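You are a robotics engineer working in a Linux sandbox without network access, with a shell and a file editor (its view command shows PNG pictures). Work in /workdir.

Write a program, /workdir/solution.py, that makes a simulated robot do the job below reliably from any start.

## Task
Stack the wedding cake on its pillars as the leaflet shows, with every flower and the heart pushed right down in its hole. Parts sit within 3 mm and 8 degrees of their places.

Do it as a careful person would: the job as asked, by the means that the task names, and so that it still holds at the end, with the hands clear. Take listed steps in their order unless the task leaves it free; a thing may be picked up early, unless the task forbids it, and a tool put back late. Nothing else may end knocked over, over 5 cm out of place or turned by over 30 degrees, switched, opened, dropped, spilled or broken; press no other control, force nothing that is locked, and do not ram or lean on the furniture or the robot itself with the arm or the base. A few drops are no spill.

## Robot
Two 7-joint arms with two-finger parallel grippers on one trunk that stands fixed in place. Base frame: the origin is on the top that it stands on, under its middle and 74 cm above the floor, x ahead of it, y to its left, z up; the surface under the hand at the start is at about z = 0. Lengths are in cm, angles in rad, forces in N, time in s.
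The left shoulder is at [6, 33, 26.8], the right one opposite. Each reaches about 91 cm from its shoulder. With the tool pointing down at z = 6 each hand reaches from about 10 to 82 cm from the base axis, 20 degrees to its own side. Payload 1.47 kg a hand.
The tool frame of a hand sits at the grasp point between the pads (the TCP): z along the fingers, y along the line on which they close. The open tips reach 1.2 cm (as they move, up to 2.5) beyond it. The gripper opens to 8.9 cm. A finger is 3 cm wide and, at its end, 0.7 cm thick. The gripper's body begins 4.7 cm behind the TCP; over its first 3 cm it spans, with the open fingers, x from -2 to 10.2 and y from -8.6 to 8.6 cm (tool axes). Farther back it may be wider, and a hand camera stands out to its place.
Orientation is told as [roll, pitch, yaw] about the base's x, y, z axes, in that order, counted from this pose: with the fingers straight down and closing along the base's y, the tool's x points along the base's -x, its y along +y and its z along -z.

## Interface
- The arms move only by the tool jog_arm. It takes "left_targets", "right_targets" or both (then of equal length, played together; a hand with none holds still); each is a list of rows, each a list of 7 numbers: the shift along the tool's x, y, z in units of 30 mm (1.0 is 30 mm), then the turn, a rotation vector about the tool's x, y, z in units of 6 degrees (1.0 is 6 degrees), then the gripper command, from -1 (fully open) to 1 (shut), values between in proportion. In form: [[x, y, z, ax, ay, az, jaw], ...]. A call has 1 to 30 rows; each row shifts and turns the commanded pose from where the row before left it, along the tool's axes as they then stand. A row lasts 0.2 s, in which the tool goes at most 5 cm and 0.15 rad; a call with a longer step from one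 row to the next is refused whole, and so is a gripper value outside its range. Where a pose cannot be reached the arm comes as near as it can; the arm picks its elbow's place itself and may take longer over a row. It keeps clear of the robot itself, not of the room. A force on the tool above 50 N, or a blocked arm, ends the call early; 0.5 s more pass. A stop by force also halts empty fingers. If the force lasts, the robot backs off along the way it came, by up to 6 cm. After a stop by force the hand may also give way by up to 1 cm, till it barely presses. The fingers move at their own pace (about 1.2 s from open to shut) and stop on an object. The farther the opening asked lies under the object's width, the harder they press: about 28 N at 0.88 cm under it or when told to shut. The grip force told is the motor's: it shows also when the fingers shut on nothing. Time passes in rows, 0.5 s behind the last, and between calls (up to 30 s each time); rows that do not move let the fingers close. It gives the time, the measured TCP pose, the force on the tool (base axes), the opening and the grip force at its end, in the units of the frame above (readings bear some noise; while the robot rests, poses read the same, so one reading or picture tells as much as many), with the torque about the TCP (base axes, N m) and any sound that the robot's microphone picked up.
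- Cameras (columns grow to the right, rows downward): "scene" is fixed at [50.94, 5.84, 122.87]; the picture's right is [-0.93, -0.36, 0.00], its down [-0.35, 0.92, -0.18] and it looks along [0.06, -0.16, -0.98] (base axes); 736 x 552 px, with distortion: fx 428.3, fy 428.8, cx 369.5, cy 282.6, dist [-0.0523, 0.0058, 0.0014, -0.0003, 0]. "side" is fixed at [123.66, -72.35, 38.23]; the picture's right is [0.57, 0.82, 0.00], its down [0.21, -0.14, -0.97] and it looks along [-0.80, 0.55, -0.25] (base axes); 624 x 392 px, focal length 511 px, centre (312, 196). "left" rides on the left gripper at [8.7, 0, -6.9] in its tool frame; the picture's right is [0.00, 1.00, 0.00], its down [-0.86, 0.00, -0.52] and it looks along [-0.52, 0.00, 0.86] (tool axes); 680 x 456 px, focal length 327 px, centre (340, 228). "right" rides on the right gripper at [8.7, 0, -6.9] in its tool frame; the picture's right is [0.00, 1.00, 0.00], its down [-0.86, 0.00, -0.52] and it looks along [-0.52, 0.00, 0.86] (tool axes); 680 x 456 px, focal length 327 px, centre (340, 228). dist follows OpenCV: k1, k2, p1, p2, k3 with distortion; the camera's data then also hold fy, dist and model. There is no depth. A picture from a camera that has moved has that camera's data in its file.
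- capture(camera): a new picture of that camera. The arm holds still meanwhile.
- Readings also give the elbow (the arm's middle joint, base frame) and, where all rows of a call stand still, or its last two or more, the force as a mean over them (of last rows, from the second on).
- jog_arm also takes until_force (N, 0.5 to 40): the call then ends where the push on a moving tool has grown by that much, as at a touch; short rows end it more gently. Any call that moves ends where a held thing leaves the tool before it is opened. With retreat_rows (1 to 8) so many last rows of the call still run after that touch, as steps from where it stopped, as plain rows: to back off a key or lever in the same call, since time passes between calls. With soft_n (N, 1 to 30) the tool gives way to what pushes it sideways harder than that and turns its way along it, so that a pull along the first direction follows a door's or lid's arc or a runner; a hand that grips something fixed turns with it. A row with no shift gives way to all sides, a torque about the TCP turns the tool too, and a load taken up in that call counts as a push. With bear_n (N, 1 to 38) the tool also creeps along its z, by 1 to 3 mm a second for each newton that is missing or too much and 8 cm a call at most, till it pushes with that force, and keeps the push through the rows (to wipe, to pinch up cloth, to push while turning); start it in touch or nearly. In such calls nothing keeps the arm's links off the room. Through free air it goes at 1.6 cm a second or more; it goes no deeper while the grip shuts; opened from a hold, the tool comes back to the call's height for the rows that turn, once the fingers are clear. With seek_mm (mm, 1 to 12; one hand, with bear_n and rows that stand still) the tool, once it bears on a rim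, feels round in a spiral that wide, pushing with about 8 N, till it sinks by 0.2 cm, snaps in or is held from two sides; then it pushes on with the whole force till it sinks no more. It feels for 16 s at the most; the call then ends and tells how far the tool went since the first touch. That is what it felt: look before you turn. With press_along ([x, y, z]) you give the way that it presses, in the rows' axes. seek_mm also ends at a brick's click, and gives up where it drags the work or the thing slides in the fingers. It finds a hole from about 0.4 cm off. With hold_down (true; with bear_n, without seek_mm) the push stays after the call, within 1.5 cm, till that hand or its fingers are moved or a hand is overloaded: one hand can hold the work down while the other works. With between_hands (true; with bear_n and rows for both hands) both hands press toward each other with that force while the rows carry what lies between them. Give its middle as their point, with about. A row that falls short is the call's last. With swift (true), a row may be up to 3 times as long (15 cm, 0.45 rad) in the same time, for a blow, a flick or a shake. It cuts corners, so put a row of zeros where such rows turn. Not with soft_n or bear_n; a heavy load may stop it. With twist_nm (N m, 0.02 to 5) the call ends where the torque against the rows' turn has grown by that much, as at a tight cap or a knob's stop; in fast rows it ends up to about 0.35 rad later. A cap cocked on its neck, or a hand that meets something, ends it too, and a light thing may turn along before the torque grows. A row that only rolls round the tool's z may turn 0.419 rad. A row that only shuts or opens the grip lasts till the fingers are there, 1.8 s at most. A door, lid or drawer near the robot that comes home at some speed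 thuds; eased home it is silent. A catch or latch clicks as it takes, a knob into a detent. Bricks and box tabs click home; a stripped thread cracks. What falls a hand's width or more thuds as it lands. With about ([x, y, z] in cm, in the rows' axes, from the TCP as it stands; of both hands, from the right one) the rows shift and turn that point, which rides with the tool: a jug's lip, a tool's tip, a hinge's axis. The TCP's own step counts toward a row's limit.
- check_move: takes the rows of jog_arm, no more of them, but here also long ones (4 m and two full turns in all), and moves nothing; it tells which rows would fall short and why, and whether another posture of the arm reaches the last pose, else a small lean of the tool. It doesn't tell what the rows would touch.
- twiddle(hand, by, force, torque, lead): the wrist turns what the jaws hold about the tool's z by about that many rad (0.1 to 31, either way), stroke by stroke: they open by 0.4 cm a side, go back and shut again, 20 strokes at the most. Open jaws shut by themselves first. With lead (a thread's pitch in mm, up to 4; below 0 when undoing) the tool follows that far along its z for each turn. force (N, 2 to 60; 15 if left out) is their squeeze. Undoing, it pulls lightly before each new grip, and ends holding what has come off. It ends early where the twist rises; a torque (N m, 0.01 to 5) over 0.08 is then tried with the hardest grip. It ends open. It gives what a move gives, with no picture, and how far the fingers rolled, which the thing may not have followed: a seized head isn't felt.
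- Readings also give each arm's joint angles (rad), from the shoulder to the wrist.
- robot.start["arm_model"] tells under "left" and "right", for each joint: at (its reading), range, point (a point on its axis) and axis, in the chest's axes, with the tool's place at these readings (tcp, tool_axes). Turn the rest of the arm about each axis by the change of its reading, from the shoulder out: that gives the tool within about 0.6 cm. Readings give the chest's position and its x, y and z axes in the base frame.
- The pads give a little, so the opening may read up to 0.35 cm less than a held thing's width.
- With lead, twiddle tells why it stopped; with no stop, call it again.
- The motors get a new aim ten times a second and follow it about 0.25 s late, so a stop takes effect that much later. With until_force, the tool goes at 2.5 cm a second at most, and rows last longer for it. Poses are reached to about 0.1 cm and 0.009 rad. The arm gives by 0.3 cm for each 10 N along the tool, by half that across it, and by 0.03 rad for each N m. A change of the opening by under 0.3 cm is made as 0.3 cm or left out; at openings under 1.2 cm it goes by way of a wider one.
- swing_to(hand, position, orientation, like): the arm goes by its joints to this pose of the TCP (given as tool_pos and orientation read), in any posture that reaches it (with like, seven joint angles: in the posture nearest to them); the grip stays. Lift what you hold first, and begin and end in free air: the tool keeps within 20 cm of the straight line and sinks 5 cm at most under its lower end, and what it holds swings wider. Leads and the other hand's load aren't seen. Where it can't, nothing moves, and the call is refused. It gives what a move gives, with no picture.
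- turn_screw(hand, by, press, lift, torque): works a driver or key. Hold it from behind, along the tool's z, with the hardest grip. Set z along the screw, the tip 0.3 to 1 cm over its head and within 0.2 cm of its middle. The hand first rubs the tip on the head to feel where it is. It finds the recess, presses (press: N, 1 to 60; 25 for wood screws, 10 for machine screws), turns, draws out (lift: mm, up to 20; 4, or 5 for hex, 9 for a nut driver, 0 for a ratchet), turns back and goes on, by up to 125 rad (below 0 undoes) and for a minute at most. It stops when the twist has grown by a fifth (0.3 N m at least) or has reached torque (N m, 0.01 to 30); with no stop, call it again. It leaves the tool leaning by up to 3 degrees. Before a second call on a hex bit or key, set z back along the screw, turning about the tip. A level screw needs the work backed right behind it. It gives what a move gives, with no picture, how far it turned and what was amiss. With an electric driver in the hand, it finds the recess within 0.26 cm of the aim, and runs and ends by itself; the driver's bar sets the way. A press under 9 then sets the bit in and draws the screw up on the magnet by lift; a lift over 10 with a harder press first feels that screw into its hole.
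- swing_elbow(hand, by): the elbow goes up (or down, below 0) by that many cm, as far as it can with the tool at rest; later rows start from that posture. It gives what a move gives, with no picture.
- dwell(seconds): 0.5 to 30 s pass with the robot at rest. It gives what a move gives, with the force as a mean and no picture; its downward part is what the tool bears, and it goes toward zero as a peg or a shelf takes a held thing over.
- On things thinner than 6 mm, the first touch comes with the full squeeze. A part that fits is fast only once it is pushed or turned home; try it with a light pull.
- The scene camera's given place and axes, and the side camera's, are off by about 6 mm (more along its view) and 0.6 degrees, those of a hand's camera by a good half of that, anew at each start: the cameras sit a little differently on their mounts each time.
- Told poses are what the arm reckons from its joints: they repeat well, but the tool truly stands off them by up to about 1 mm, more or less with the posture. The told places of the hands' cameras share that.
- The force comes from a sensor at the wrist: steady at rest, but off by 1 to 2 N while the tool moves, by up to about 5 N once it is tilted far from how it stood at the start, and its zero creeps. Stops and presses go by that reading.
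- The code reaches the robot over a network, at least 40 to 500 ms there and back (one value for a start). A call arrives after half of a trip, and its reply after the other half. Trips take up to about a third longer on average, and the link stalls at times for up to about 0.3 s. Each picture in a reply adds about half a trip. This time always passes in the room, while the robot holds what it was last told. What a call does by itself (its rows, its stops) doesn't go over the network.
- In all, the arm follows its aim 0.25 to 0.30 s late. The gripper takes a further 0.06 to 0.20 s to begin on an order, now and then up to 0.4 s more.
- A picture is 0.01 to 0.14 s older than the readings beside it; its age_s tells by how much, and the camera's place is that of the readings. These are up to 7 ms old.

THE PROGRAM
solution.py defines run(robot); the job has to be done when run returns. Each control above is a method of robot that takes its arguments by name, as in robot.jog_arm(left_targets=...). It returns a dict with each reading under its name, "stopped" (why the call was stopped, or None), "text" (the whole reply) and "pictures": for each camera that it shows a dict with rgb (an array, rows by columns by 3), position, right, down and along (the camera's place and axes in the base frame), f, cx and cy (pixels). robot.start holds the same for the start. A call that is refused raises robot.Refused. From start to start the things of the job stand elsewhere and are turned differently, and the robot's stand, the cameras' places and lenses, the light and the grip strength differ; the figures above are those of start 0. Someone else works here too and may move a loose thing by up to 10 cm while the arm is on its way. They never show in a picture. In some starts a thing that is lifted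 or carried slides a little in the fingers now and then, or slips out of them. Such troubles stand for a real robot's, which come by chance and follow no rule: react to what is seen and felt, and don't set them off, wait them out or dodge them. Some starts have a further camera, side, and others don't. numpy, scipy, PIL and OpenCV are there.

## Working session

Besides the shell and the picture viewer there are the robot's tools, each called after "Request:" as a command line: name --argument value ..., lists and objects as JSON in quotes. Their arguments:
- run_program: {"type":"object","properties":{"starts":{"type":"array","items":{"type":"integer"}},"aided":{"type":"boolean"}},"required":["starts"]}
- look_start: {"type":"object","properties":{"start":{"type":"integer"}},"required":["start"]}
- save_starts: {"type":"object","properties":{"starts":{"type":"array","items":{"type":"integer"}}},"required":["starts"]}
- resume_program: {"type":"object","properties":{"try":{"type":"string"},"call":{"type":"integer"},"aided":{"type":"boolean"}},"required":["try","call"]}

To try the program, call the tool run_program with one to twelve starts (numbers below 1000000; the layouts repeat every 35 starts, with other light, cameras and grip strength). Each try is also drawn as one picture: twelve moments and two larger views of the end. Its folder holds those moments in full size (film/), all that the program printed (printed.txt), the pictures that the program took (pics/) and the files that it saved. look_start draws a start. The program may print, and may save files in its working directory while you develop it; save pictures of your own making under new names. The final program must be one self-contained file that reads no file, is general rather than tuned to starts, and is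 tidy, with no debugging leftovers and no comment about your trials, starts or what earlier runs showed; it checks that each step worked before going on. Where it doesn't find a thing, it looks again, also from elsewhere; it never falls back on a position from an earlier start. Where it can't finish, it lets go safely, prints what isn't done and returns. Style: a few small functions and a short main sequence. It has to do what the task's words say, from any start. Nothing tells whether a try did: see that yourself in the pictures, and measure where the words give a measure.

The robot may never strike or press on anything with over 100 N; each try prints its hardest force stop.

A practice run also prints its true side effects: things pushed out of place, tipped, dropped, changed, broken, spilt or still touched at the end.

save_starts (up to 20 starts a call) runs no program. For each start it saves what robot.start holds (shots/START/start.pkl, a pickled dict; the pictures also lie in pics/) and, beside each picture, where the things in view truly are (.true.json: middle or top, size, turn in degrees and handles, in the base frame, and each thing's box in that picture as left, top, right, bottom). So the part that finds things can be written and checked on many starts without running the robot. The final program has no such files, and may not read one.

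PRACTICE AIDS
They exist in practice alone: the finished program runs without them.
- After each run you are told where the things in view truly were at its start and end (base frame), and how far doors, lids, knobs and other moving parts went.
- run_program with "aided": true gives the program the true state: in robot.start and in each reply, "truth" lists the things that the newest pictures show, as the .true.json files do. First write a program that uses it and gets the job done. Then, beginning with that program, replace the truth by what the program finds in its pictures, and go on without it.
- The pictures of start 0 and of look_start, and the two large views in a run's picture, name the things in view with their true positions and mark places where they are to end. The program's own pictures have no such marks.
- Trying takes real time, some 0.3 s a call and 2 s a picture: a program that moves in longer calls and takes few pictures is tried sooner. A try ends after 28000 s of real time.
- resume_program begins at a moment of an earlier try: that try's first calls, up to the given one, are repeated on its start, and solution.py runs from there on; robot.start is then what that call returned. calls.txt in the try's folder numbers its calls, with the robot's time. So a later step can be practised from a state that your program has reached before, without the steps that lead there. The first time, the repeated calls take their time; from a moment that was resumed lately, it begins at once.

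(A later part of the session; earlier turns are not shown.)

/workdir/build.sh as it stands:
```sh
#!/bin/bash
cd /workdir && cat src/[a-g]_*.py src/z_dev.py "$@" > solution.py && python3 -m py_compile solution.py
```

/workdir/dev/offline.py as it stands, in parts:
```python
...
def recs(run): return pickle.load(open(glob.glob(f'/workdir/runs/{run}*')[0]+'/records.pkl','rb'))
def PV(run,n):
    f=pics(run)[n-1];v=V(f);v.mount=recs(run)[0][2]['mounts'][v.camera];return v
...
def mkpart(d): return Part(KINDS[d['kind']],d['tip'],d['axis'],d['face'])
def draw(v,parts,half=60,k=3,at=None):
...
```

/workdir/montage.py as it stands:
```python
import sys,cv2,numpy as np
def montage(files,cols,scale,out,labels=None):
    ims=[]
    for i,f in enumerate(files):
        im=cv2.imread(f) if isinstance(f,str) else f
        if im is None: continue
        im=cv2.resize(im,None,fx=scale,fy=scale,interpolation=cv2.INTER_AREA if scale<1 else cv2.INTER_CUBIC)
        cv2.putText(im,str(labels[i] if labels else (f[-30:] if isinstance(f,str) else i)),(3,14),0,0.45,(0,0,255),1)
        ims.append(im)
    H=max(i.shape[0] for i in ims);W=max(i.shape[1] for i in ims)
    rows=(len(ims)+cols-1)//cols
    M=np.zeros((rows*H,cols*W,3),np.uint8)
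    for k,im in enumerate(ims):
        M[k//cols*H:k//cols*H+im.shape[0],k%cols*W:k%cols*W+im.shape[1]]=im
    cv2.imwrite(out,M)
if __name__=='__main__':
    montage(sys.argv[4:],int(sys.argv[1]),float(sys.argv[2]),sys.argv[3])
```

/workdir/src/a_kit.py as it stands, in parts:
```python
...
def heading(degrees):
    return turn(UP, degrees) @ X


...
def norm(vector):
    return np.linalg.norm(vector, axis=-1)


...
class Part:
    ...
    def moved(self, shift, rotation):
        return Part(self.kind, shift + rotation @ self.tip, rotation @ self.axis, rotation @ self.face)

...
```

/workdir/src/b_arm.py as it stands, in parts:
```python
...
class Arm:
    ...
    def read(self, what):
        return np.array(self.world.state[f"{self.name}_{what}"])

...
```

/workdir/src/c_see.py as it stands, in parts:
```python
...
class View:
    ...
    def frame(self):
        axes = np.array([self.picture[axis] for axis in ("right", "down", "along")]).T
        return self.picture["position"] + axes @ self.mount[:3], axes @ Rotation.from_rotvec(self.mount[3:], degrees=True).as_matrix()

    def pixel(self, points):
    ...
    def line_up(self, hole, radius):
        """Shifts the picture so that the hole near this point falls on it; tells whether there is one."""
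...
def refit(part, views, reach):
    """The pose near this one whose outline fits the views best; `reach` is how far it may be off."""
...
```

```bash
cd /workdir && cat src/d_world.py src/e_parts.py
```

```text
# ---------------------------------------------------------------- the table and what stands on it

TABLE = solid((0, 0), -9, -1, 200)
POLE = [solid((0, 0), 0, 7.5, 5.2), solid((-3, 0), 7, 10, 0, (10, 2.8))] + [solid((1.5 - z / 4, 0), z - 5, z + 5, 3) for z in range(15, 70, 10)]
LOOKOUTS = {"right": [(56, -20), (48, -5), (62, -34), (36, -18)], "left": [(29, 14), (42, 2), (26, 28), (22, 4)]}


class World:
    """The robot, and what is known of the things before it."""

    def __init__(self, robot):
        self.robot, self.state = robot, dict(robot.start)
        self.left, self.right = Arm(self, "left"), Arm(self, "right")
        self.mounts = {camera: np.zeros(6) for camera in ("left", "right", "scene")}
        self.rack, self.tiers = new_kit()
        self.fixed = [TABLE, *POLE] + [solid(arm.shoulder, 0, arm.shoulder[2] + 5, 5.5) for arm in (self.left, self.right)]
        self.loose = []

    def call(self, control, **arguments):
        reply = getattr(self.robot, control)(**arguments)
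        self.state.update(reply)
        return reply

    def capture(self, camera):
        return View(camera, self.call("capture", camera=camera)["pictures"][camera], self.mounts[camera])

    def other(self, arm):
        return self.left if arm is self.right else self.right

    def solids(self, without=None):
        things = [holder for holder in (self.rack, *self.tiers) if holder.base is not None] + self.loose
        return self.fixed + [piece for thing in things if thing is not without for piece in thing.solids()]


def look_down(arm, x, y, height=52):
    return arm.look(np.array([x, y, 0.0]), height, pitch=90)


def locate_holders(world):
    """Finds the rack and the tiers from high up; gives the views."""
    bottom, middle, top = world.tiers
    views, levels = [], {world.rack: 0, bottom: 0, middle: STAND_TOP, top: STAND_TOP}
    for right, left in zip(LOOKOUTS["right"], LOOKOUTS["left"]):
        views += [look_down(world.right, *right), look_down(world.left, *left)]
        missing = [holder for holder in levels if not locate(holder, views, levels[holder])]
        if not missing:
            return views
    raise Trouble(f"the {missing[0].name} is not in sight")


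def map_leaflet(world):
    """Notes whatever rises from the table on the right arm's side as something to keep clear of."""
    x, y, _ = world.right.shoulder
    points = textured_points(*(look_down(world.right, x + ahead, y + aside, 58) for ahead, aside in ((40, -18), (36, -5))))
    points = points[(points[:, 2] > 2) & (clearance(points[:, None], 3, world.solids()) > 0)] if len(points) else points
    tops = {tuple(np.round(point[:2] / 4) * 4): point[2] for point in sorted(points, key=lambda point: point[2])}
    world.fixed += [solid(at, 0, height + 3, 4.5) for at, height in tops.items()]
    log("leaflet", len(points), len(tops), record=dict(points=points))


def survey(world):
    """Finds the things of the job, and from close views of them how the hand cameras sit."""
    rack, (bottom, middle, top) = world.rack, world.tiers
    views = locate_holders(world)
    rack.filled = set(range(len(RACK_SLOTS)))
    map_leaflet(world)
    for arm, sights in ((world.left, ((bottom, 0), (middle, 60), (middle, -60), (top, 0))), (world.right, ((bottom, -70), (bottom, 70), (rack, 0)))):
        views += [arm.look(holder.base + holder.height * UP, 30 if holder is rack else 23, twist) for holder, twist in sights]
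    for _ in range(2):
        refine([rack, *world.tiers], views, [world.mounts["left"], world.mounts["right"]])
    rack.filled -= occupancy(rack, views[-1:])[1]
    top.front = 60 * round((rack.yaw - top.yaw) / 60)


def remeasure(world, holder, arm):
    """Looks at a holder from above, and from elsewhere if need be; takes its pose anew and gives its occupancy."""
    for distance, twist in ((24, 0), (36, 50), (46, -50)):
        view = arm.look(holder.base + holder.height * UP, distance + 6 * (holder is world.rack), twist)
        if locate(holder, [view], holder.base[2], holder.base):
            refine([holder], [view])
            return occupancy(holder, [view])
    raise Trouble(f"the {holder.name} is not in sight")


# ---------------------------------------------------------------- flowers, pillars and the heart

SEARCH = [(66, -12), (66, -32), (52, -22), (36, -16), (46, 10), (60, -48), (26, 6)]
ENTRY = 4.5     # how far above a part the hand starts down


def spot_loose(world, views):
    """Notes roughly where flowers lie about."""
    known = [piece for piece in world.fixed[1:] + [piece for holder in (world.rack, *world.tiers) for piece in holder.solids()]]
    for kind, pair in product(FLOWERS, combinations(views, 2)):
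        for head in heads(*pair, kind):
            if clearance(head[None], 0.3, known) > 0 and all(norm(head - part.head) > 1.8 for part in world.loose):
                world.loose.append(Part(kind, head - (kind.length - kind.head) * UP, -UP, X))


def examine(world, arm, rough):
    """Looks closely at a loose part; gives its pose, or None if it is not there."""
    views = [arm.look(rough.head, 21, twist, pitch) for twist, pitch in ((-110, 50), (0, 88), (110, 50))]
    near = [head for pair in combinations(views, 2) for head in heads(*pair, rough.kind) if norm(head - rough.head) < 2.2]
    part = flower_at(np.mean(near, 0), rough.kind, views) if near else None
    log("examine", rough.kind.name, np.round(near, 1).tolist(), part and (part.head.round(2), part.axis.round(2)), record=dict(rough=rough, part=part))
    return part


def find(world, arm, kind):
    """Finds a part that is not in the rack."""
    views = []
    for lookout in (None, *SEARCH):
        if lookout:
            views.append(look_down(arm, *lookout, 46))
            spot_loose(world, views)
            log("spotted", [(part.kind.name, part.head.round(1)) for part in world.loose])
        for rough in sorted((part for part in world.loose if part.kind is kind), key=lambda part: part.head[2]):
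            part = examine(world, arm, rough)
            world.loose.remove(rough)
            if part:
                world.loose.append(part)
                return part
    raise Trouble(f"a {kind.name} is nowhere to be seen")


def grip_place(part):
    """Where to take a part as it stands or lies: distance from its top, width, and the fingers' reach past it."""
    kind, rise = part.kind, part.axis[2]
    if rise > 0.5:
        return kind.length - 3.6 * kind.shank, 2 * kind.shank, 0.7
    if rise < -0.8 or kind in FLOWERS:
        return kind.head, kind.width, kind.bite
    return 4.9 if kind is HEART else 2.2, 2 * kind.shank, 0.85


def grasps(part):
    """Tool positions, rotations and costs for taking a part. The slant is the angle from the fingers to its tip."""
    kind, (at, width, bite) = part.kind, grip_place(part)
    standing, inverted = part.axis[2] < -0.8, part.axis[2] > 0.5
    if standing:
        roll, slant, offset, share = grid((0, 180) if kind is HEART else range(0, 360, 15), (0, -12, 12, -24), [0], [1])
    elif inverted:
        roll, slant, offset, share = grid(range(0, 360, 15), np.r_[108:181:8, -108:-180:-8], (-0.8, 0.8), [1])
    else:
        roll, slant, offset, share = grid(np.r_[-24:25:6, 156:205:6], range(-112, 113, 8), (0, -0.8, 0.8), (1, 0.75, 0.5, 0.35))
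    across = unit(part.face - part.axis * (part.face @ part.axis) if standing else np.cross(part.axis, UP + 0.02 * X))
    rotations = turn(part.axis, roll) @ np.transpose([np.cross(across, part.axis), across, part.axis]) @ turn(Y, -slant)
    positions = part.along(at) - np.einsum("nij,nj->ni", rotations, np.c_[offset, 0 * offset, tip_reach(width) - share * bite])
    sine, cosine = np.sin(np.radians(slant)), np.cos(np.radians(slant))
    if inverted:
        costs = np.abs(np.abs(slant) - 116) / 20 + np.where(offset * sine < 0, 0, np.inf)
    else:
        overhang = share * bite * cosine + 1.5 * np.abs(sine) - offset * sine
        unseen, useless = (slant < -18) & (slant > -68), (slant < -98) | (slant > 34)
        costs = np.abs(slant) / (10 if standing else 80) + 2 * unseen + 3.5 * useless + (at + overhang + kind.sink - kind.length).clip(0)
    costs += np.abs(offset) / 2 + 3 * (1 - share) + 3 * np.abs(rotations[:, 2, 1]) + np.abs(wrap(bearing(rotations[:, :, 1]) - 270)) / 360
    usable = (positions[:, 2] > lowest(rotations, hand_balls(width + SLACK)) + 0.2) & (rotations[:, 2, 2] < -0.2)
    return positions[usable], rotations[usable], costs[usable]


def pick(world, arm, part, solids):
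    """Takes a part and lifts it clear, unless it is no longer there."""
    kind, (at, width, _) = part.kind, grip_place(part)
    positions, rotations, costs = grasps(part)
    best, q = arm.choose(positions, rotations, costs, ENTRY, width + SLACK, solids)
    arm.fingers(width + SLACK)
    arm.travel(positions[best] + ENTRY * UP, rotations[best], q)
    view = world.capture(arm.name)
    log("before pick", kind.name, "seen", view.has(part), round(view.coloured(part), 2), "cost", costs[best].round(2), "axis", (part.axis @ rotations[best]).round(2),
        "z", rotations[best][:, 2].round(2), record=dict(part=part, pose=arm.pose))
    if not view.has(part):
        raise Trouble(f"a {kind.name} is not where it was")
    if arm.jog(positions[best], rotations[best], until_force=5) and arm.pose[0][2] > positions[best][2] + 0.3:
        arm.rise(ENTRY)
        raise Trouble(f"the hand met something above a {kind.name}")
    arm.fingers(width - (0.7 if kind in FLOWERS else 1.2))
    log("  gripped", arm.gap, arm.read("finger_force"), arm.read("contact_force"))
    if not max(arm.asked, 0) + 0.25 < arm.gap < width + 0.6:
        arm.let_go(ENTRY)
        raise Trouble(f"the fingers did not get hold of a {kind.name}")
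    position, rotation = arm.pose
    arm.load = part.moved(-rotation.T @ position, rotation.T)
    arm.load.tip[1] -= arm.load.along(at)[1]


def take(world, arm, kind):
    """Gets a part of this kind into the hand: from the rack, or else from wherever it lies."""
    rack = world.rack
    slot = next((slot for slot in rack.slots_for(kind) if slot in rack.filled), None)
    if slot is None or any(part.kind is kind for part in world.loose):
        part = find(world, arm, kind)
        pick(world, arm, part, arm.obstacles(part))
        world.loose.remove(part)
    else:
        rack.filled.remove(slot)
        solids = arm.obstacles()
        rack.filled.add(slot)
        pick(world, arm, rack.part(slot), solids)
        rack.filled.remove(slot)
    arm.rise(5.3)


def free_places(world, arm):
    """Handy places with room around them, between things that are known to stand on the table."""
    known = [holder.hole(slot)[:2] for holder in (world.rack, *world.tiers) for slot in range(len(holder.slots))] + [arm.shoulder[:2]]
    places = np.transpose(grid(range(10, 80, 3), range(-50, 30, 3), [0]))
    places = places[Delaunay(known).find_simplex(places[:, :2]) >= 0]
    room = clearance(places[:, None] + 2 * UP, 0, world.solids()[1:])
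    return places[np.argsort(np.abs(norm(places - arm.shoulder) - 55) / 4 - room.clip(None, 10))[:5]]


def lay_down(world, arm):
    """Puts the held part on its side at a free place; if the grip does not allow that, on its head."""
    load, places = arm.load, free_places(world, arm)
    place, yaw, tilt = grid(range(len(places)), range(0, 360, 30), range(-72, 29, 4))
    rotations = tool(yaw, tilt)
    axes, rest = rotations @ load.axis, lowest(rotations, load.balls())
    height = np.maximum(rest, lowest(rotations, hand_balls(arm.gap))) + 0.15
    positions = places[place.astype(int)] - (rotations @ load.head) * [1, 1, 0] + np.outer(height, UP)
    inward = np.abs(wrap(bearing(axes) - arm.facing(positions)))
    costs = np.select([(axes[:, 2] < 0.26) & (axes[:, 2] > -0.5), axes[:, 2] > 0.998], [6 * np.abs(axes[:, 2] + 0.1) + (inward / 90) ** 2, 8], np.inf)
    best, q = arm.choose(positions, rotations, costs + height - rest + place / 4, ENTRY, arm.gap + SLACK, arm.obstacles(), wanted=2)
    arm.travel(positions[best] + ENTRY * UP, rotations[best], q)
    arm.jog(positions[best] - 0.6 * (axes[best, 2] > 0.9) * UP, rotations[best], 0.5, until_force=3)
    world.loose.append(load.moved(*arm.pose))
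    log("laid down", world.loose[-1].head.round(1), world.loose[-1].axis.round(2), "tilt", tilt[best], "drop", (height - rest)[best].round(2))
    arm.let_go(ENTRY + 1)


def upright(load, yaws):
    """Tool rotations that point the load straight down."""
    return turn(UP, yaws) @ Rotation.align_vectors([-UP], [TOOL_DOWN @ load.axis])[0].as_matrix() @ TOOL_DOWN


def free_length(arm):
    """How deep the held part can go into a tier before the fingers come down on it."""
    fingers, rotation = hand_balls(arm.gap), upright(arm.load, 0)
    return min(arm.load.kind.sink, -(rotation @ arm.load.tip)[2] - lowest(rotation, fingers[fingers[:, 2] > -3]) - 0.2)


def hover_over(world, arm, seat):
    """Brings the held part upright over its hole; gives the tool's yaw."""
    load, kind, depth = arm.load, seat.kind, free_length(arm)
    yaws, costs = np.arange(0, 360, 15.0), 0
    if kind is HEART:
        yaws = bearing(seat.face) - bearing(upright(load, 0) @ load.face) + np.arange(0, 360, 60.0)
        costs = np.tile([0, 2, 2], 2)
    rotations = upright(load, yaws)
    positions = seat.tip + (kind.sink - depth) * UP - rotations @ load.tip
    back = depth + (1.6 if kind.shank < 0.5 else 3.8)
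    costs = costs + np.abs(wrap(yaws - 180)) / 180 + (wrap(yaws, 180) / 50) ** 2
    best, q = arm.choose(positions, rotations, costs, back, arm.gap + SLACK, arm.obstacles())
    arm.travel(positions[best] + back * UP, rotations[best], q)
    return yaws[best]


def watch(world, point, twist=0):
    """Sets the left camera to see a point from the side."""
    world.left.aim_camera(point + 2 * UP, 27, twist - 90, 22)


def sight_load(world, arm, hole):
    """The pose of the held part in the hand, from two pictures that are each lined up on the hole below it."""
    position, rotation = arm.pose
    part, views = arm.load.moved(position, rotation), []
    for camera, twist in ((arm.name, None), ("left", None), ("left", 55), ("left", -55), ("left", 0)):
        if twist is not None:
            watch(world, hole, twist)
        view = world.capture(camera)
        aside = np.cross(part.axis, unit(part.tip - view.frame[0]))
        if norm(aside) > 0.3 and view.shows(np.array([hole, part.tip])).all() and view.line_up(hole, part.kind.hole):
            for other, other_aside in views:
                if norm(np.cross(unit(aside), unit(other_aside))) > 0.55:
                    fit = refit(part, [other, view], 1.5)
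                    log("sight", part.kind.name, "tip", ((fit.tip - part.tip) @ rotation).round(2), "head", ((fit.head - part.head) @ rotation).round(2),
                        [((v.centre - [340, 228]) / 327 * norm(hole - v.frame[0])).round(2) for v in (other, view)], "gap", arm.gap,
                        record=dict(load=arm.load, pose=arm.pose, hole=hole, fit=fit))
                    return fit.moved(-rotation.T @ position, rotation.T)
            views.append((view, aside))
        else:
            log("  view unusable", camera, twist, norm(aside).round(2))
    raise Trouble(f"the hole for a {part.kind.name} is not in sight")


def push_in(arm, hole, yaw):
    """Feeds the held part into its hole, and draws it out again if it sticks; gives how deep it is in."""
    kind, rotation, free, above = arm.load.kind, upright(arm.load, yaw), free_length(arm), arm.pose[0][2]
    at_mouth = hole - rotation @ arm.load.tip
    arm.jog(at_mouth + (0.5 if kind in FLOWERS else 1.0) * UP, rotation)
    for force in (3, 6, 10):
        met = arm.jog(at_mouth - (free + 0.5 * (free == kind.sink)) * UP, rotation, step=0.45, until_force=force)
        depth = at_mouth[2] - arm.pose[0][2]
        log("  push", force, "depth", round(depth, 2), "of", round(free, 2), met, arm.read("contact_force"), arm.gap)
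        if depth > free - 0.15 or depth < 0.2 or (force > 3 and depth < 1):
            break
    if depth < 0.5 * kind.sink:
        arm.rise(above - arm.pose[0][2])
    return depth


def press(world, arm, seat):
    """Pushes a part right down with the shut fingers, and feels that it is there."""
    top = seat.along(0) + tip_reach(0.3) * UP
    yaws = np.arange(0, 360, 30.0)
    rotations, solids = tool(yaws), [piece for piece in arm.obstacles() if piece not in seat.solids()]
    best, q = arm.choose(np.tile(top, (len(yaws), 1)), rotations, np.abs(wrap(yaws - bearing(arm.pose[1][:, 1]) + 90)) / 90, 3, 0.3, solids)
    arm.fingers(0.3)
    arm.travel(top + 3 * UP, rotations[best], q)
    for force in (4, 10):
        arm.jog(top - 0.6 * UP, rotations[best], step=0.4, until_force=force)
        proud = arm.pose[0][2] - top[2]
        log("  press", force, "proud", round(proud, 2))
        if proud < 0.15:
            break
    arm.rise(3 + proud)
    return abs(proud) < 0.3


def insert(world, arm, tier, slot):
    """Puts the held part into its hole, right down."""
    seat, hole = tier.part(slot), tier.hole(slot)
    for _ in range(5):
        yaw = hover_over(world, arm, seat)
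        expected, arm.load = arm.load, sight_load(world, arm, hole)
        if norm(arm.load.tip - expected.tip) < 0.6 and (depth := push_in(arm, hole, yaw)) >= 0.5 * seat.kind.sink:
            break
    else:
        raise Trouble(f"a {seat.kind.name} does not go into its hole")
    arm.let_go(ENTRY)
    tier.filled.add(slot)
    view = world.capture(arm.name)
    log("  after", view.has(seat), round(view.coloured(seat), 2))
    if not (depth > seat.kind.sink - 0.15 and view.has(seat) or press(world, arm, seat)):
        tier.filled.remove(slot)
        raise Trouble(f"a {seat.kind.name} is not right down in its hole")


def fill(world, tier, kind):
    """Sets all parts of a kind into a tier, beginning farthest from the watching left hand."""
    arm = world.right
    for slot in sorted(tier.slots_for(kind), key=lambda slot: tier.hole(slot)[1]):
        for attempt in range(7):
            try:
                if not arm.load:
                    take(world, arm, kind)
                if arm.load.axis[2] < -0.17 or arm.load.axis[0] > 0.57 or free_length(arm) < 0.55 * kind.sink:
                    lay_down(world, arm)
                    continue
                insert(world, arm, tier, slot)
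                break
            except Trouble as trouble:
                log("RETRY", repr(trouble), say=True, record=dump(world))
                recover(world, arm, tier, kind, trouble)
        else:
            raise Trouble(f"a {kind.name} could not be set into the {tier.name}")


def recover(world, arm, tier, kind, trouble):
    if arm.load and abs(arm.load.axis[0]) > 0.4:
        return lay_down(world, arm)
    taken, empty = remeasure(world, world.rack, arm)
    world.rack.filled = (world.rack.filled | taken) - empty
    remeasure(world, tier, arm)
```

```bash
cd /workdir && cat src/f_tiers.py src/g_run.py src/z_dev.py; cat dev/mock.py dev/mock_strays.py dev/ed.py
```

```text
# ---------------------------------------------------------------- tiers

CRADLE_GAP = 5.0
SQUEEZE = -0.3      # how far outside the plate's rim the fingers are aimed while they carry it


def cradle(plate, tilt, lean):
    """A hand at the +x side of a plate, its slanted fingers under the rim: pose from the plate's middle."""
    rotation = turn(X, lean) @ tool(180 * (tilt > 0), tilt)
    edges = np.array([[-1.55 * np.sign(tilt), side * CRADLE_GAP / 2, tip_reach(CRADLE_GAP) - 1.7] for side in (-1, 1)]) @ rotation.T
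    edges += np.outer((edges[:, 2].mean() - edges[:, 2]) / rotation[2, 2], rotation[:, 2])
    chord = edges[1] - edges[0]
    outward = unit(np.cross(chord, UP)) * np.sign(chord[1])
    square = turn(UP, -bearing(outward))
    return square @ (outward * np.sqrt(plate ** 2 - chord @ chord / 4) - edges.mean(0)), square @ rotation


def carry_path(start, goal, spin):
    """Middles and turns of a tier on its way up, across and down."""
    high = max(start[2], goal[2]) + 2.5
    corners = np.array([[*start, 0], [*start[:2], high, 0], [*goal[:2], high, spin], [*goal, spin]])
    return np.concatenate([np.linspace(a, b, count, endpoint=False) for a, b, count in zip(corners, corners[1:], (5, 12, 1))] + [corners[3:]])


def holds(world, arm, tier, path):
    """For each side of the tier that this hand can carry it by: cost, pose from its middle, entry posture."""
    shapes = list(product((-14, -20, -28, 16, 25), (-24, -12, 0, 12, 24)))
    sides = np.arange(-10, 135, 5.0) + 180 * (arm is world.right)
    local = [cradle(tier.plate, *shape) for shape in shapes]
    offsets = np.concatenate([turn(UP, sides) @ position for position, _ in local])
    rotations = np.concatenate([turn(UP, sides) @ rotation for _, rotation in local])
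    costs = np.repeat([abs(lean) / 40 + abs(abs(tilt) - 22) / 30 for tilt, lean in shapes], len(sides))
    sides, solids = np.tile(sides, len(shapes)), world.solids(without=tier)
    room = np.min([hand_room(path[k, :3] + (offsets + out * heading(sides)) @ turn(UP, path[k, 3]).T, turn(UP, path[k, 3]) @ rotations, CRADLE_GAP, solids)
                   for k, out in ((0, 0), (0, 0.8), (1, 0), (-1, 0), (-1, 1.2))], 0)
    keep = np.flatnonzero(room > 0.2)
    if not len(keep):
        return []
    q, awkward = arm.chain.postures(path[0, :3] + offsets[keep], rotations[keep], arm.side)
    entry, able = arm.chain.inverse(path[0, :3] + offsets[keep] + 10 * UP, rotations[keep], q, 10)
    for *middle, spin in path[1:]:
        before = q
        q, reached = arm.chain.inverse(middle + offsets[keep] @ turn(UP, spin).T, turn(UP, spin) @ rotations[keep], q, 5)
        able &= reached & (np.abs(q - before).max(1) < 0.7)
    total = costs[keep] + 1.5 * (2 - room[keep]).clip(0) + awkward / 2
    return [(total[i], sides[k], offsets[k], rotations[k], entry[i]) for i, k in enumerate(keep) if able[i] and np.isfinite(total[i])]


def plan_carry(world, tier, goal, yaw):
    """The path for a tier, and the two hands' holds that lie about opposite each other."""
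    plans = []
    least = wrap(yaw - tier.yaw, 120)
    for spin in (least, least - 120 * np.sign(least)):
        path = carry_path(tier.base, goal, spin)
        left, right = (holds(world, arm, tier, path) for arm in (world.left, world.right))
        plans += [(a[0] + b[0] + abs(b[1] - a[1] - 180) / 10 + abs(spin) / 60, path, {world.left: a[1:], world.right: b[1:]})
                  for a, b in product(left, right) if abs(b[1] - a[1] - 180) <= 15]
    if not plans:
        raise Trouble(f"there is no way to hold the {tier.name}")
    return min(plans, key=lambda plan: plan[0])[1:]


class Cradle:
    """Both hands, moved as one about the middle of a tier."""

    def __init__(self, world, grips):
        self.world, self.grips = world, grips
        self.aims = {arm: arm.pose for arm in grips}

    def move(self, stations, out, step=1.5, **guard):
        """Goes through stations (x, y, z, turn), the fingers `out` from the rim; tells whether it was stopped."""
        rows = {arm: [] for arm in self.grips}
        for *middle, spin in stations:
            goals = {arm: (middle + turn(UP, spin) @ (offset + out * heading(side)), turn(UP, spin) @ rotation)
                     for arm, (side, offset, rotation, _) in self.grips.items()}
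            count = max(len(rows_between(self.aims[arm], goals[arm], arm.jaw, step)) for arm in rows)
            for arm in rows:
                rows[arm] += rows_between(self.aims[arm], goals[arm], arm.jaw, step, count)
            self.aims = goals
        for first in range(0, len(rows[self.world.left]), 30):
            if self.world.call("jog_arm", **{f"{arm.name}_targets": rows[arm][first:first + 30] for arm in rows}, **guard)["stopped"]:
                self.aims = {arm: arm.pose for arm in rows}
                return True
        return False

    def weight(self):
        self.world.call("dwell", seconds=0.5)
        log("  forces", [arm.read("contact_force") for arm in self.grips])
        return -sum(arm.read("contact_force")[2] for arm in self.grips)


def reach_for(world, tier, below):
    """Brings both hands over the rim of a tier; gives its path and the hands."""
    goal = np.array([*below.base[:2], below.part(len(below.slots) - 1).along(0)[2]])
    for _ in range(3):
        path, grips = plan_carry(world, tier, goal, below.yaw)
        log("carry", tier.name, tier.base, "spin", path[-1, 3], [(side, q.round(1)) for side, _, rotation, q in grips.values()])
        for arm, (side, offset, rotation, q) in grips.items():
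            arm.fingers(CRADLE_GAP)
            arm.travel(tier.base + offset + 0.8 * heading(side) + 10 * UP, rotation, q)
        if len(occupancy(tier, [world.capture(arm.name) for arm in grips])[1]) >= 3:
            return path, Cradle(world, grips)
        world.right.park()
        remeasure(world, tier, world.left)
    raise Trouble(f"the {tier.name} is not where it was")


def set_down(hands, station, weight):
    """Lowers the tier, feeling round until the pegs under its plate sink into the pillars."""
    for offset in [np.zeros(3), *0.4 * heading(np.arange(0, 360, 60.0))]:
        there = station + [*offset, 0]
        hands.move([there + [0, 0, 1.3, 0]], SQUEEZE, 0.5)
        free = hands.weight()
        hands.move([there + [0, 0, 0.5, 0]], SQUEEZE, 0.3)
        if hands.weight() > free - 0.6 * weight:
            hands.move([there - [0, 0, 0.2, 0]], SQUEEZE, 0.3)
            return there
        log("PEGS missed", offset, say=True)
        hands.move([there + [0, 0, 1.3, 0]], SQUEEZE, 0.5)
    raise Trouble("the plate's pegs do not find the pillars")


def stack(world, tier, below):
    """Carries a tier from its stand onto the pillars of the one below."""
    taken, _ = remeasure(world, below, world.right)
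    log("below", below.base, below.yaw, taken)
    path, hands = reach_for(world, tier, below)
    if hands.move(path[:1], 0.8, until_force=5):
        raise Trouble(f"a hand met something beside the {tier.name}")
    empty = hands.weight()
    hands.move(path[:1], SQUEEZE, 0.3)
    hands.move([path[0] + [0, 0, 1.5, 0]], SQUEEZE, 0.4)
    weight = hands.weight() - empty
    if weight < 0.7:
        raise Trouble(f"the {tier.name} did not come up")
    hands.move(path[1:-1], SQUEEZE)
    station = set_down(hands, path[-1], weight)
    hands.move([station - [0, 0, 0.2, 0]], 1.2, 0.3)
    hands.move([station + [0, 0, 10, 0]], 2.0)
    world.fixed.append(solid(tier.base, 0, STAND_TOP, 0.8 * tier.radius))
    tier.base, tier.yaw = path[-1, :3], tier.yaw + path[-1, 3]
    world.right.park()
    remeasure(world, tier, world.left)
    log("  placed off", (tier.base - path[-1, :3]).round(2), round(wrap(tier.yaw - below.yaw, 120), 1), "weight", weight)


def run(robot):
    world = World(robot)
    bottom, middle, top = world.tiers
    try:
        survey(world)
        log("survey", [(h.base[:2].round(2), round(h.yaw, 1)) for h in (world.rack, *world.tiers)], set(range(16)) - world.rack.filled, record=dict(mounts=world.mounts))
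        for tier, below, kinds in ((bottom, None, (RED, LONG)), (middle, bottom, (PURPLE, SHORT)), (top, middle, (DAISY, HEART))):
            if below:
                stack(world, tier, below)
            watch(world, tier.base + tier.height * UP)
            for kind in kinds:
                fill(world, tier, kind)
        world.right.park()
        world.left.park()
    except Trouble as trouble:
        log("TROUBLE", str(trouble), say=True, record=dump(world))
        for camera in ("left", "right", "scene"):
            world.capture(camera)


import pickle as _pickle
import time as _time
_LOG = {"calls": 0, "t": 0, "records": [], "shots": 0, "began": _time.time(), "truth": None}
np.set_printoptions(suppress=True, legacy="1.25")
_plain_call = World.call


def _counted(self, control, **arguments):
    try:
        reply = _plain_call(self, control, **arguments)
    except self.robot.Refused as error:
        log("REFUSED", control, str(error)[:150], np.round(arguments.get("position", 0), 1), np.round(arguments.get("like", 0), 2))
        raise
    _LOG["calls"] += 1
    _LOG["shots"] += control == "capture"
    _LOG["t"] = reply.get("t")
    if control == "capture" and reply.get("truth") is not None:
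        _LOG["records"].append((_LOG["shots"], ("truth",), reply["truth"]))
    if reply.get("stopped") and "changed by as much as was asked" not in reply["stopped"]:
        log("STOPPED", control, reply["stopped"][:200], "gap", reply.get("right_finger_gap"), "load", bool(self.right.load))
    if reply.get("sound"):
        log("SOUND", reply["sound"], say=True)
    return reply


World.call = _counted


def dump(world):
    return dict(state={k: v for k, v in world.state.items() if k != "pictures"}, holders=[(h.base, h.yaw, h.front, set(h.filled)) for h in (world.rack, *world.tiers)],
                fixed=list(world.fixed), mounts=world.mounts, asked=(world.left.asked, world.right.asked), load=world.right.load, loose=list(world.loose))


def _plain(v):
    return dict(vars(v), kind=v.kind.name) if isinstance(v, Part) else [_plain(x) for x in v] if isinstance(v, list) else v


def log(*words, record=None, say=False):
    stamp = f"[{_LOG['calls']}|p{_LOG['shots']}|{_LOG['t']:.0f}s|{(_time.time() - _LOG['began']) / 60:.0f}m]"
    with open("log.txt", "a") as file:
        print(stamp, *words, file=file)
    if say:
        print(stamp, *words)
    if record is not None:
        _LOG["records"].append((_LOG["shots"], tuple(map(str, words[:2])), {k: _plain(v) for k, v in record.items()}))
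        _pickle.dump(_LOG["records"], open("records.pkl", "wb"))
# kinematic stand-in for the robot: checks planning only
exec(open('/workdir/dev/offline.py').read())
import os;os.chdir('/workdir')
class Fake:
    class Refused(Exception): pass
    def __init__(s,i):
        s.start=geo.load(i);s.ch={n:Chain(s.start,n) for n in('left','right')};s.q={n:np.array(s.start[n+'_joint angles']) for n in s.ch}
        s.gap={n:8.87 for n in s.ch};s.block=0;s.t=0;s.cpu=time.process_time();s.notes=[];s.w=0
        for c in s.ch.values():
            c.low[3]=0.05;c.low[6],c.high[6]=-3,3;c.high[0]=3
    def pose(s,n): return [v[0] for v in s.ch[n].forward(s.q[n][None])[:2]]
    def reply(s,dt,stopped=None):
        now=time.process_time();s.t+=dt+.3+now-s.cpu;s.cpu=now;r=dict(stopped=stopped,t=s.t)
        for n in s.ch:
            p,R=s.pose(n);r.update({n+'_tool_pos':p,n+'_orientation':Rotation.from_matrix(R@TOOL_DOWN).as_euler('xyz'),n+'_joint angles':s.q[n],n+'_finger_gap':s.gap[n],n+'_finger_force':0,n+'_contact_force':np.array([0,0,-s.w])})
        return r
    def swing_to(s,hand,position,orientation,like):
        R=Rotation.from_euler('xyz',orientation).as_matrix()@TOOL_DOWN
        q,ok=s.ch[hand].inverse(np.array([position]),R[None],np.array([like]),10)
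        if not ok[0]: raise s.Refused('no ik')
        d=np.abs(q[0]-s.q[hand]).max();s.q[hand]=q[0];return s.reply(1+d*1.1)
    def jog_arm(s,left_targets=None,right_targets=None,**g):
        dt=.5
        for n,rows in(('left',left_targets),('right',right_targets)):
            if not rows: continue
            p,R=s.pose(n);dt=.5
            for r in rows:
                p=p+R@np.array(r[:3])*3;R=R@Rotation.from_rotvec(np.array(r[3:6])*6,degrees=True).as_matrix()
                q,ok=s.ch[n].inverse(p[None],R[None],s.q[n][None],6);s.q[n]=q[0];dt+=max(.2,norm(np.array(r[:3]))*3/2.5*('until_force' in g))
                if not ok[0]: s.notes.append(f'short {n} {p.round()}')
                want=(1-r[6])*8.87/2
                if n=='right' and want>s.block+.3 and s.gap[n]<=s.block+.01: s.block=0
                new=max(want,s.block*(n=='right'));dt+=abs(new-s.gap[n])*.14+.4*(abs(new-s.gap[n])>.1);s.gap[n]=new
        return s.reply(dt)
    def dwell(s,seconds): return s.reply(seconds+.5)
    def capture(s,camera):
        p,R=s.pose(camera);A=R@turn(Y,-CAMERA_SLANT)
        return dict(s.reply(.2),pictures={camera:dict(rgb=np.zeros((456,680,3),np.uint8)[:],f=327,cx=340,cy=228,position=p+R@CAMERA_AT,right=A[:,1],down=-A[:,0],along=A[:,2])})
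def layout(i):
    T={t['name']:t for t in geo.truth(i)};return [(np.array(T[n]['centre'][:2]),T[n]['yaw']) for n in('bottom cake tier','middle cake tier','top cake tier')]
LEAF=[solid(np.array([37,-34])+u*np.array([21,-32])+v*np.array([-.836,-.548])*16,0,v*26+3,4.5) for u in np.linspace(0,1,9) for v in np.linspace(.15,.95,4)]
def mock(i,strays=(),main=None):
    """strays: (slot, x, y, pose) with pose 'up','inv' or a direction in degrees"""
    G=globals();r=Fake(i);L=layout(i);off={10:(-3.6,-3.5),16:(-3.6,-3.5),18:(-3.6,-3.5),29:(-3.6,-3.5),31:(-3.6,-3.5),21:(-7.1,0)}.get(i,(0,0))
    true=[]
    for slot,x,y,how in strays:
        k=RACK_SLOTS[slot][0]
        a=-UP if how=='up' else UP if how=='inv' else (heading(how)*np.cos(.31)-UP*np.sin(.31) if k in FLOWERS else heading(how))
        hz=k.length-k.head if how=='up' else k.head if how=='inv' else k.width/2 if k is not HEART else .45
        true.append(Part(k,np.array([x,y,hz])+a*(k.length-k.head),a,UP if k is HEART else X))
    def locate_holders(w):
        look_down(w.right,56,-20);look_down(w.left,29,14);G['W']=w
        w.rack.base=np.array([65.05+off[0],-28.28+off[1],0]);w.rack.yaw=135
        for t,(c,y),z in zip(w.tiers,L,(0,4,4)): t.base=np.array([*c,z]);t.yaw=y%120
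        return []
    def map_leaflet(w):
        x,y,_=w.right.shoulder;[look_down(w.right,x+a,y+b,58) for a,b in((40,-18),(36,-5))];w.fixed+=LEAF
    def occupancy(h,v): return set(h.filled),({s[0] for s in strays} if not h.plate else set(range(len(h.slots))))-(set(h.filled) if h.plate else set())
    def spot_loose(w,views):
        if len(views)>1:
            while true: w.loose.append(true.pop())
    def heads(a,b,kind): return [p.head for p in G['W'].loose if p.kind is kind]
    def flower_at(head,kind,views):
        p=min(G['W'].loose,key=lambda p:norm(p.head-head));a=p.axis
        if abs(a[2])<.6 and kind in FLOWERS:
            a=heading(bearing(a))*np.cos(.31)-UP*np.sin(.31);return Part(kind,np.array([*p.head[:2],kind.width/2])+a*(kind.length-kind.head),a,X)
        return Part(kind,p.tip.copy(),a,p.face)
    real_pick=G.setdefault('REAL_PICK',G['pick'])
    def pick(w,arm,part,solids):
        f=arm.fingers
        def fingers(g):
            if g<grip_place(part)[1]: r.block=grip_place(part)[1]
            f(g)
        arm.fingers=fingers
        try: real_pick(w,arm,part,solids)
        finally: del arm.fingers
    ws=iter([0,4,4,4]*9);Cradle.weight=lambda s:(s.world.call('dwell',seconds=.5),next(ws))[1]
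    View.has=lambda s,p:p.kind is not HEART or p.tip[2]<20;View.coloured=lambda s,p:1.;View.line_up=lambda s,h,r:True
    real_press=G.setdefault('REAL_PRESS',G['press'])
    lines=[]
    def log(*w,record=None,say=False): lines.append(f'{r.t:.0f}s '+' '.join(map(str,w)))
    G.update(locate_holders=locate_holders,map_leaflet=map_leaflet,occupancy=occupancy,refine=lambda *a:None,locate=lambda *a:True,spot_loose=spot_loose,heads=heads,flower_at=flower_at,
             refit=lambda p,v,r:p,pick=pick,log=log,dump=lambda w:None,press=lambda *a:real_press(*a) or True)
    World.call=_plain_call
    t=time.process_time()
    try: (main or run)(r)
    except Exception as e:
        import traceback;lines.append('CRASH '+traceback.format_exc()[-600:])
    return lines,r,time.process_time()-t
if __name__=='__main__':
    for i in map(int,sys.argv[1:]):
        lines,r,t=mock(i)
        print(i,f'sim {r.t:.0f} cpu {t:.0f}',r.notes[:3],[l for l in lines if any(k in l for k in('RETRY','TROUBLE','CRASH','unusable'))],flush=True)
    if len(sys.argv)==2: print('\n'.join(l[:170] for l in lines))
import sys
args=sys.argv[1:];sys.argv=['x'];__name__='m'
exec(open('/workdir/dev/mock.py').read())
def stage(kind,keep):
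    def main(robot):
        w=World(robot);survey(w);b,m,t=w.tiers;order=[(b,RED),(b,LONG),(m,PURPLE),(m,SHORT),(t,DAISY),(t,HEART)]
        for tier,k in order:
            if k in(PURPLE,DAISY):
                below=w.tiers[w.tiers.index(tier)-1];w.fixed.append(solid(tier.base,0,4,tier.radius*.8));tier.base=np.array([*b.base[:2],below.part(5).along(0)[2]]);tier.yaw=b.yaw
            if k is kind: break
            tier.filled|=set(tier.slots_for(k));w.rack.filled-=set(w.rack.slots_for(k))
        w.rack.filled-=set(w.rack.slots_for(kind))
        slots=sorted(tier.slots_for(kind),key=lambda s:tier.hole(s)[1]);keep_=keep%len(slots);tier.filled|=set(slots[:keep_]);tier.slots_for=lambda k:[slots[keep_]]
        r=robot
        for n in ('left','right'):
            arm=getattr(w,n);at=arm.shoulder+[34,-arm.side*3,12];r.q[n]=arm.chain.postures(at[None],tool(180)[None],arm.side)[0][0]
        w.call('dwell',seconds=0);watch(w,tier.base+tier.height*UP);robot.t=0
        try: fill(w,tier,kind)
        except Trouble as e: log('TROUBLE',e)
    return main
rng=np.random.default_rng(int(args[1]) if len(args)>1 else 0)
cases={'lying':[(int(rng.integers(35)),15,*p,int(d)) for p in((81.4,-26.2),(78,-20),(74,-14)) for d in range(0,360,45)],
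 'inv':[(1,15,80,-24,'inv'),(5,15,76,-17,'inv'),(15,15,78,-20,'inv'),(18,15,77,-22,'inv'),(11,11,72.6,-7.8,'inv'),(17,11,70,-8,'inv'),(32,11,74.6,-9,'inv'),(33,11,72,-8,'inv'),(21,11,66,-8,'inv')],
 'up':[(2,7,62.4,-44,'up'),(27,7,62,-44,'up'),(22,11,62,-44,'up'),(22,11,52.2,-21.5,'up'),(9,15,77,-20,'up'),(10,15,74,-22,'up'),(26,15,81,-26,'up')],
 'red':[(int(rng.integers(35)),7,*p,int(d)) for p in((60,-46),(68,-8),(36,-20)) for d in range(0,360,90)],
 'pillar':[(int(rng.integers(35)),s,*p,int(d)) for s in (1,0) for p in((68,-6),(34,-20)) for d in range(0,360,90)]+[(0,12,68,-8,d) for d in range(0,360,90)]}[args[0]]
for n,(i,slot,x,y,how) in enumerate(cases):
    lines,r,t=mock(i,[(slot,x,y,how)],stage(RACK_SLOTS[slot][0],n))
    print((i,slot,x,y,how),f'sim {r.t:.0f} cpu {t:.0f}',r.notes[:2],' | '.join(l.split('cost')[-1][:75].replace('RETRY Trouble','').replace('the right hand has','').replace('   ',' ') if 'CRASH' not in l else l for l in lines if any(k in l for k in('RETRY','TROUBLE','CRASH','unusable','before','laid','push'))).replace('False [0 0 0]',''),flush=True)
def sub(path, old, new, count=1):
    path='/workdir/src/'+path
    s=open(path).read(); assert old in s, (path, old[:60]); open(path,'w').write(s.replace(old,new,count))
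def cut(path, start, end, new):
    path='/workdir/src/'+path
    s=open(path).read(); i=s.index(start); j=s.index(end,i+1) if end else len(s); open(path,'w').write(s[:i]+new+s[j:])
```

```bash
cd /workdir && cat dev/offline.py dev/show.py; ls runs runs/010_start3 | head -40; ls runs/010_start3/pics | wc -l; nproc; head -c 2500 runs/010_start3/log.txt
```

```text
import sys,time;sys.path.insert(0,'/workdir')
exec(open('/workdir/solution.py').read())
import geo,glob,os,pickle
def V(f,mount=None):
    return View(f.split('_')[-1][:-4],geo.loadpic(f),np.zeros(6) if mount is None else mount)
sys.path.insert(0,'/workdir/dev')
from show import pics
from montage import montage
def recs(run): return pickle.load(open(glob.glob(f'/workdir/runs/{run}*')[0]+'/records.pkl','rb'))
def PV(run,n):
    f=pics(run)[n-1];v=V(f);v.mount=recs(run)[0][2]['mounts'][v.camera];return v
KINDS={k.name:k for k in (RED,PURPLE,DAISY,HEART,LONG,SHORT)}
def mkpart(d): return Part(KINDS[d['kind']],d['tip'],d['axis'],d['face'])
def draw(v,parts,half=60,k=3,at=None):
    c=v.pixel(parts[0].tip*.7+.3*parts[0].head if at is None else at);M=np.array([[k,0,k*(half-c[0])],[0,k,k*(half-c[1])]])
    im=cv2.warpAffine(np.ascontiguousarray(v.picture['rgb'][...,::-1]),M,(2*half*k,2*half*k),flags=cv2.INTER_CUBIC)
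    for p,col in zip(parts,((0,0,255),(255,128,0),(0,255,255))):
        K=p.kind;side=unit(np.cross(p.axis,p.tip-v.frame[0]))
        for s in(-1,1):
            up=np.r_[0,np.linspace(2.2*K.shank,K.length-K.head,10)];r=np.r_[K.tip,[K.shank]*9,K.width/2]
            for u in v.pixel(p.tip-up[:,None]*p.axis+s*r[:,None]*side): cv2.circle(im,tuple(np.round(M@[*u,1]).astype(int)),1,col,-1)
    return im
def hovers(run,kinds=None,half=None,k=None):
    ims=[];lab=[]
    for n,w,r in recs(run):
        if w[0]!='hover' or (kinds and w[1] not in kinds): continue
        views=[PV(run,n-1),PV(run,n)];P,R=r['pose'];p=mkpart(r['load']).moved(P,R);t=time.time();f=refit(p,views,1.0)
        print(run,n,w[1],((f.tip-p.tip)@R).round(2),((f.head-p.head)@R).round(2),[outline_score(v,p.kind,f.tip[None],f.axis[None])[0].round(2) for v in views],round(time.time()-t,2))
        for v in views: ims.append(draw(v,[f,p],*((half,k) if half else (45,3) if p.kind.shank<.5 else (68,2))));lab.append(f'{run} p{n}')
    return ims,lab
#!/usr/bin/env python3
# show.py RUN cols scale idx...   (idx = picture numbers pN as in the log, 1-based; optional crop x0:y0:x1:y1 after @)
import sys,glob,cv2;sys.path.insert(0,'/workdir')
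from montage import montage
def pics(run):
    d=glob.glob(f'/workdir/runs/{run}*')[0]
    return [f for f in sorted(glob.glob(d+'/pics/*.png'),key=lambda f:int(f.split('/')[-1].split('_')[0])) if '/000_' not in f]
if __name__=='__main__':
    ims=[];lab=[];run=sys.argv[1]
    for a in sys.argv[4:]:
        a,_,c=a.partition('@')
        if '/' in a: run,a=a.split('/')
        f=pics(run)[int(a)-1 if int(a)>0 else int(a)];im=cv2.imread(f)
        if c: x0,y0,x1,y1=map(int,c.split(':'));im=im[y0:y1,x0:x1]
        ims.append(im);lab.append(f'{run} p{a} '+f.split('/')[-1])
    montage(ims,int(sys.argv[2]),float(sys.argv[3]),'/workdir/tmp/m.png',lab)
runs:
003_start0
004_start0
005_start0
006_start0
007_start0
008_start0
009_start0
009_start3
010_start0
010_start3
010_start6

runs/010_start3:
calls.txt
film
film.png
log.txt
pics
printed.txt
records.pkl
solution.py
138
2
[20|p9] survey [(array([ 64.95, -28.31]), 135.0), (array([50.33, -3.81]), 101.4), (array([24.52,  6.26]), 21.2), (array([24.82, 26.53]), 21.1)] {'left': array([ 0.16,  0.11, -0.37, -0.08,  0.08,  0.03]), 'right': array([ 0.14,  0.06, -0.57,  0.19,  0.1 ,  0.27]), 'scene': array([0., 0., 0., 0., 0., 0.])} set()
[24|p10] before pick large rose ({2, 5, 6, 7, 8, 9, 10, 13}, {0, 13, 4, 12}) 5
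[26|p10] gripped 3.37 16.5
[32|p12] hover large rose hole off [ 0.03 -0.05  0.  ] gap 3.37
[32|p12]   refit [ 0.24  0.07 -0.13] [ 0.1  -0.01 -0.13]
[34|p12]   push 3 depth 2.26 [-0.1 -0.2  1. ] 3.37
[40|p12]   proud 0.02
[44|p13] before pick large rose ({3, 6, 7, 9, 10, 11, 13, 14}, {8, 12, 5, 14}) 6
[46|p13] gripped 3.37 16.2
[52|p15] hover large rose hole off [0.04 0.02 0.  ] gap 3.37
[52|p15]   refit [ 0.12 -0.03 -0.12] [-0.01 -0.01 -0.12]
[54|p15]   push 3 depth 2.31 [0.2 0.  0.9] 3.37
[60|p15]   proud -0.01
[64|p16] before pick large rose ({7, 9, 10, 11, 13, 14, 15}, {4, 5, 6, 8, 12, 15}) 7
[66|p16] gripped 3.37 16.8
[72|p18] hover large rose hole off [ 0.   -0.01 -0.  ] gap 3.37
[72|p18]   refit [ 0.28 -0.06 -0.24] [ 0.14  0.03 -0.24]
[74|p18]   push 3 depth 2.15 [0.8 0.1 0.8] 3.37
[75|p18]   push 6 depth 2.15 [ 0.5 -0.1  0.7] 3.37
[76|p18]   push 12 depth 2.15 [ 0.4 -0.5  1.1] 3.37
[77|p18]   push 18 depth 2.15 [-0.1 -0.8  0.9] 3.37
[83|p18]   proud 0.02
[86|p19] before pick long pillar ({1, 2, 3, 4, 8, 9}, {0, 5, 6}) 1
[88|p19] gripped 2.26 28.0
[94|p21] hover long pillar hole off [ 0.04 -0.02  0.  ] gap 2.26
[94|p21]   refit [ 0.1  -0.09  0.3 ] [0.23 0.08 0.3 ]
[96|p21]   push 3 depth 7.48 [0.6 0.2 0.3] 2.26
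[102|p21]   proud -0.07
[105|p22] before pick long pillar ({0, 2, 3, 4, 8, 9, 10, 13}, {0, 1, 4, 5, 6, 7, 8, 12}) 2
[107|p22] gripped 2.26 27.6
[113|p24] hover long pillar hole off [-0.   -0.03  0.  ] gap 2.26
[113|p24]   refit [ 0.11 -0.1   0.04] [ 0.15 -0.09  0.04]
[115|p24]   push 3 depth 0.75 [ 0.1  0.1 -0.3] 2.26
[116|p24]   push 6 depth 7.51 [0.  0.1 0.7] 2.26
[122|p24]   proud -0.06
[125|p25] before pick long pillar ({0, 3, 4, 8, 9, 10, 11, 13, 14}, {0, 1, 2, 4, 5, 6, 7, 8, 12}) 3
[127|p25] gripped 2.26 28.1
[133|p27] hover long pillar hole off [0.02 0.02 0.  ] gap 2.26
[133|p27]   refit [0.2  0.08 0.02] [ 0.17 -0.01  0.02]
[135|p27]   push 3 depth 7.52 [-0.1 -0.6  1.3] 2.26
[141|p27]   proud -0.05
[144|p28] carry middle tier [24.52738141  6.23091547  4.        ] spin -39.774565896715416 [(45.0, 14.0, array([ 0.6, -0.3, -0. ,  2.6,  0.3,  0.9, -2. ])), 
```

```bash
cd /workdir && ./build.sh && cat > tmp/t1.py <<'EOF'
exec(open('/workdir/dev/offline.py').read())
run='010_start3'
ims=[];lab=[]
for n,w,r in recs(run):
    if w[0]!='hover': continue
    if not ims: print(r.keys())
    views=[PV(run,n-1),PV(run,n)];P,R=r['pose'];p=mkpart(r['load']).moved(P,R);hole=r['hole']
    f0=refit(p,views,1.5)
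    ok=[v.line_up(hole,p.kind.hole) for v in views]
    f=refit(p,views,1.5)
    print(n,w[1],ok,[((v.centre - [340, 228]) / 327 * norm(hole - v.frame[0])).round(2) for v in views],'before',((f0.tip-p.tip)@R).round(2),'after',((f.tip-p.tip)@R).round(2),((f.head-p.head)@R).round(2))
    for v in views:
        im=draw(v,[f],45,2,at=(hole+p.tip)/2);c=v.pixel((hole+p.tip)/2)
        for u in v.pixel(hole+p.kind.hole*heading(np.arange(0,360,30.))): cv2.circle(im,tuple(np.round((u-c+45)*2).astype(int)),1,(0,255,0),-1)
        ims.append(im);lab.append(f'p{n}')
montage(ims,8,1,'/workdir/tmp/m.png',lab)
EOF
python3 tmp/t1.py
```

```text
dict_keys(['load', 'pose', 'hole'])
12 large rose [True, True] [array([ 0.04, -0.03]), array([ 0.17, -0.  ])] before [ 0.25  0.07 -0.13] after [ 0.06  0.02 -0.04] [ 0.01 -0.01 -0.04]
15 large rose [True, True] [array([-0.01, -0.04]), array([ 0.17, -0.03])] before [ 0.12 -0.03 -0.11] after [-0.05 -0.01 -0.05] [-0.14 -0.02 -0.05]
18 large rose [True, True] [array([-0., -0.]), array([ 0.1 , -0.02])] before [ 0.28 -0.06 -0.24] after [ 0.18 -0.05 -0.19] [ 0.06 -0.01 -0.19]
21 long pillar [True, True] [array([ 0.02, -0.12]), array([ 0.17, -0.03])] before [0. 0. 0.] after [-0.02 -0.07 -0.  ] [ 0. -0.  0.]
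24 long pillar [True, True] [array([ 0.04, -0.07]), array([ 0.12, -0.01])] before [ 0.28 -0.16  0.  ] after [ 0.   -0.19  0.  ] [ 0.06 -0.01  0.  ]
27 long pillar [True, True] [array([-0.03, -0.09]), array([ 0.13, -0.06])] before [0.22 0.06 0.  ] after [0.08 0.09 0.  ] [0.05 0.03 0.  ]
34 small rose [True, True] [array([ 0.05, -0.08]), array([ 0.18, -0.05])] before [ 0.19 -0.05 -0.23] after [-0.03 -0.1  -0.12] [-0.01 -0.01 -0.11]
37 small rose [True, True] [array([ 0.  , -0.11]), array([ 0.19, -0.08])] before [ 0.22  0.02 -0.28] after [-0.03  0.03 -0.18] [-0.02 -0.   -0.18]
40 small rose [True, True] [array([ 0.  , -0.03]), array([ 0.14, -0.07])] before [ 0.33 -0.03 -0.33] after [ 0.13 -0.04 -0.19] [ 0.05  0.01 -0.19]
43 short pillar [True, True] [array([ 0.07, -0.13]), array([ 0.22, -0.06])] before [ 0.21 -0.15  0.01] after [-0.01 -0.23 -0.  ] [ 0.03 -0.06  0.  ]
46 short pillar [True, True] [array([ 0.06, -0.1 ]), array([ 0.12, -0.1 ])] before [ 0.08 -0.08  0.  ] after [-0.05 -0.13  0.  ] [ 0.06 -0.19  0.  ]
49 short pillar [True, True] [array([ 0.  , -0.09]), array([ 0.15, -0.09])] before [ 0.14 -0.02  0.  ] after [0.01 0.03 0.  ] [0.1  0.18 0.  ]
56 daisy [True, True] [array([ 0.01, -0.05]), array([ 0.17, -0.02])] before [ 0.21 -0.1  -0.21] after [ 0.05 -0.08 -0.13] [-0.   -0.02 -0.13]
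59 daisy [True, True] [array([-0.02, -0.06]), array([ 0.18, -0.07])] before [ 0.4  -0.24 -0.3 ] after [ 0.2  -0.23 -0.2 ] [-0.    0.07 -0.19]
62 daisy [True, True] [array([-0.07, -0.09]), array([ 0.21, -0.05])] before [ 0.35 -0.17 -0.27] after [ 0.12 -0.08 -0.19] [-0.1   0.05 -0.18]
65 heart [True, True] [array([-0.01, -0.15]), array([ 0.25, -0.02])] before [ 0.09  0.01 -0.  ] after [-0.15  0.03  0.  ] [-0.02  0.01  0.  ]
```

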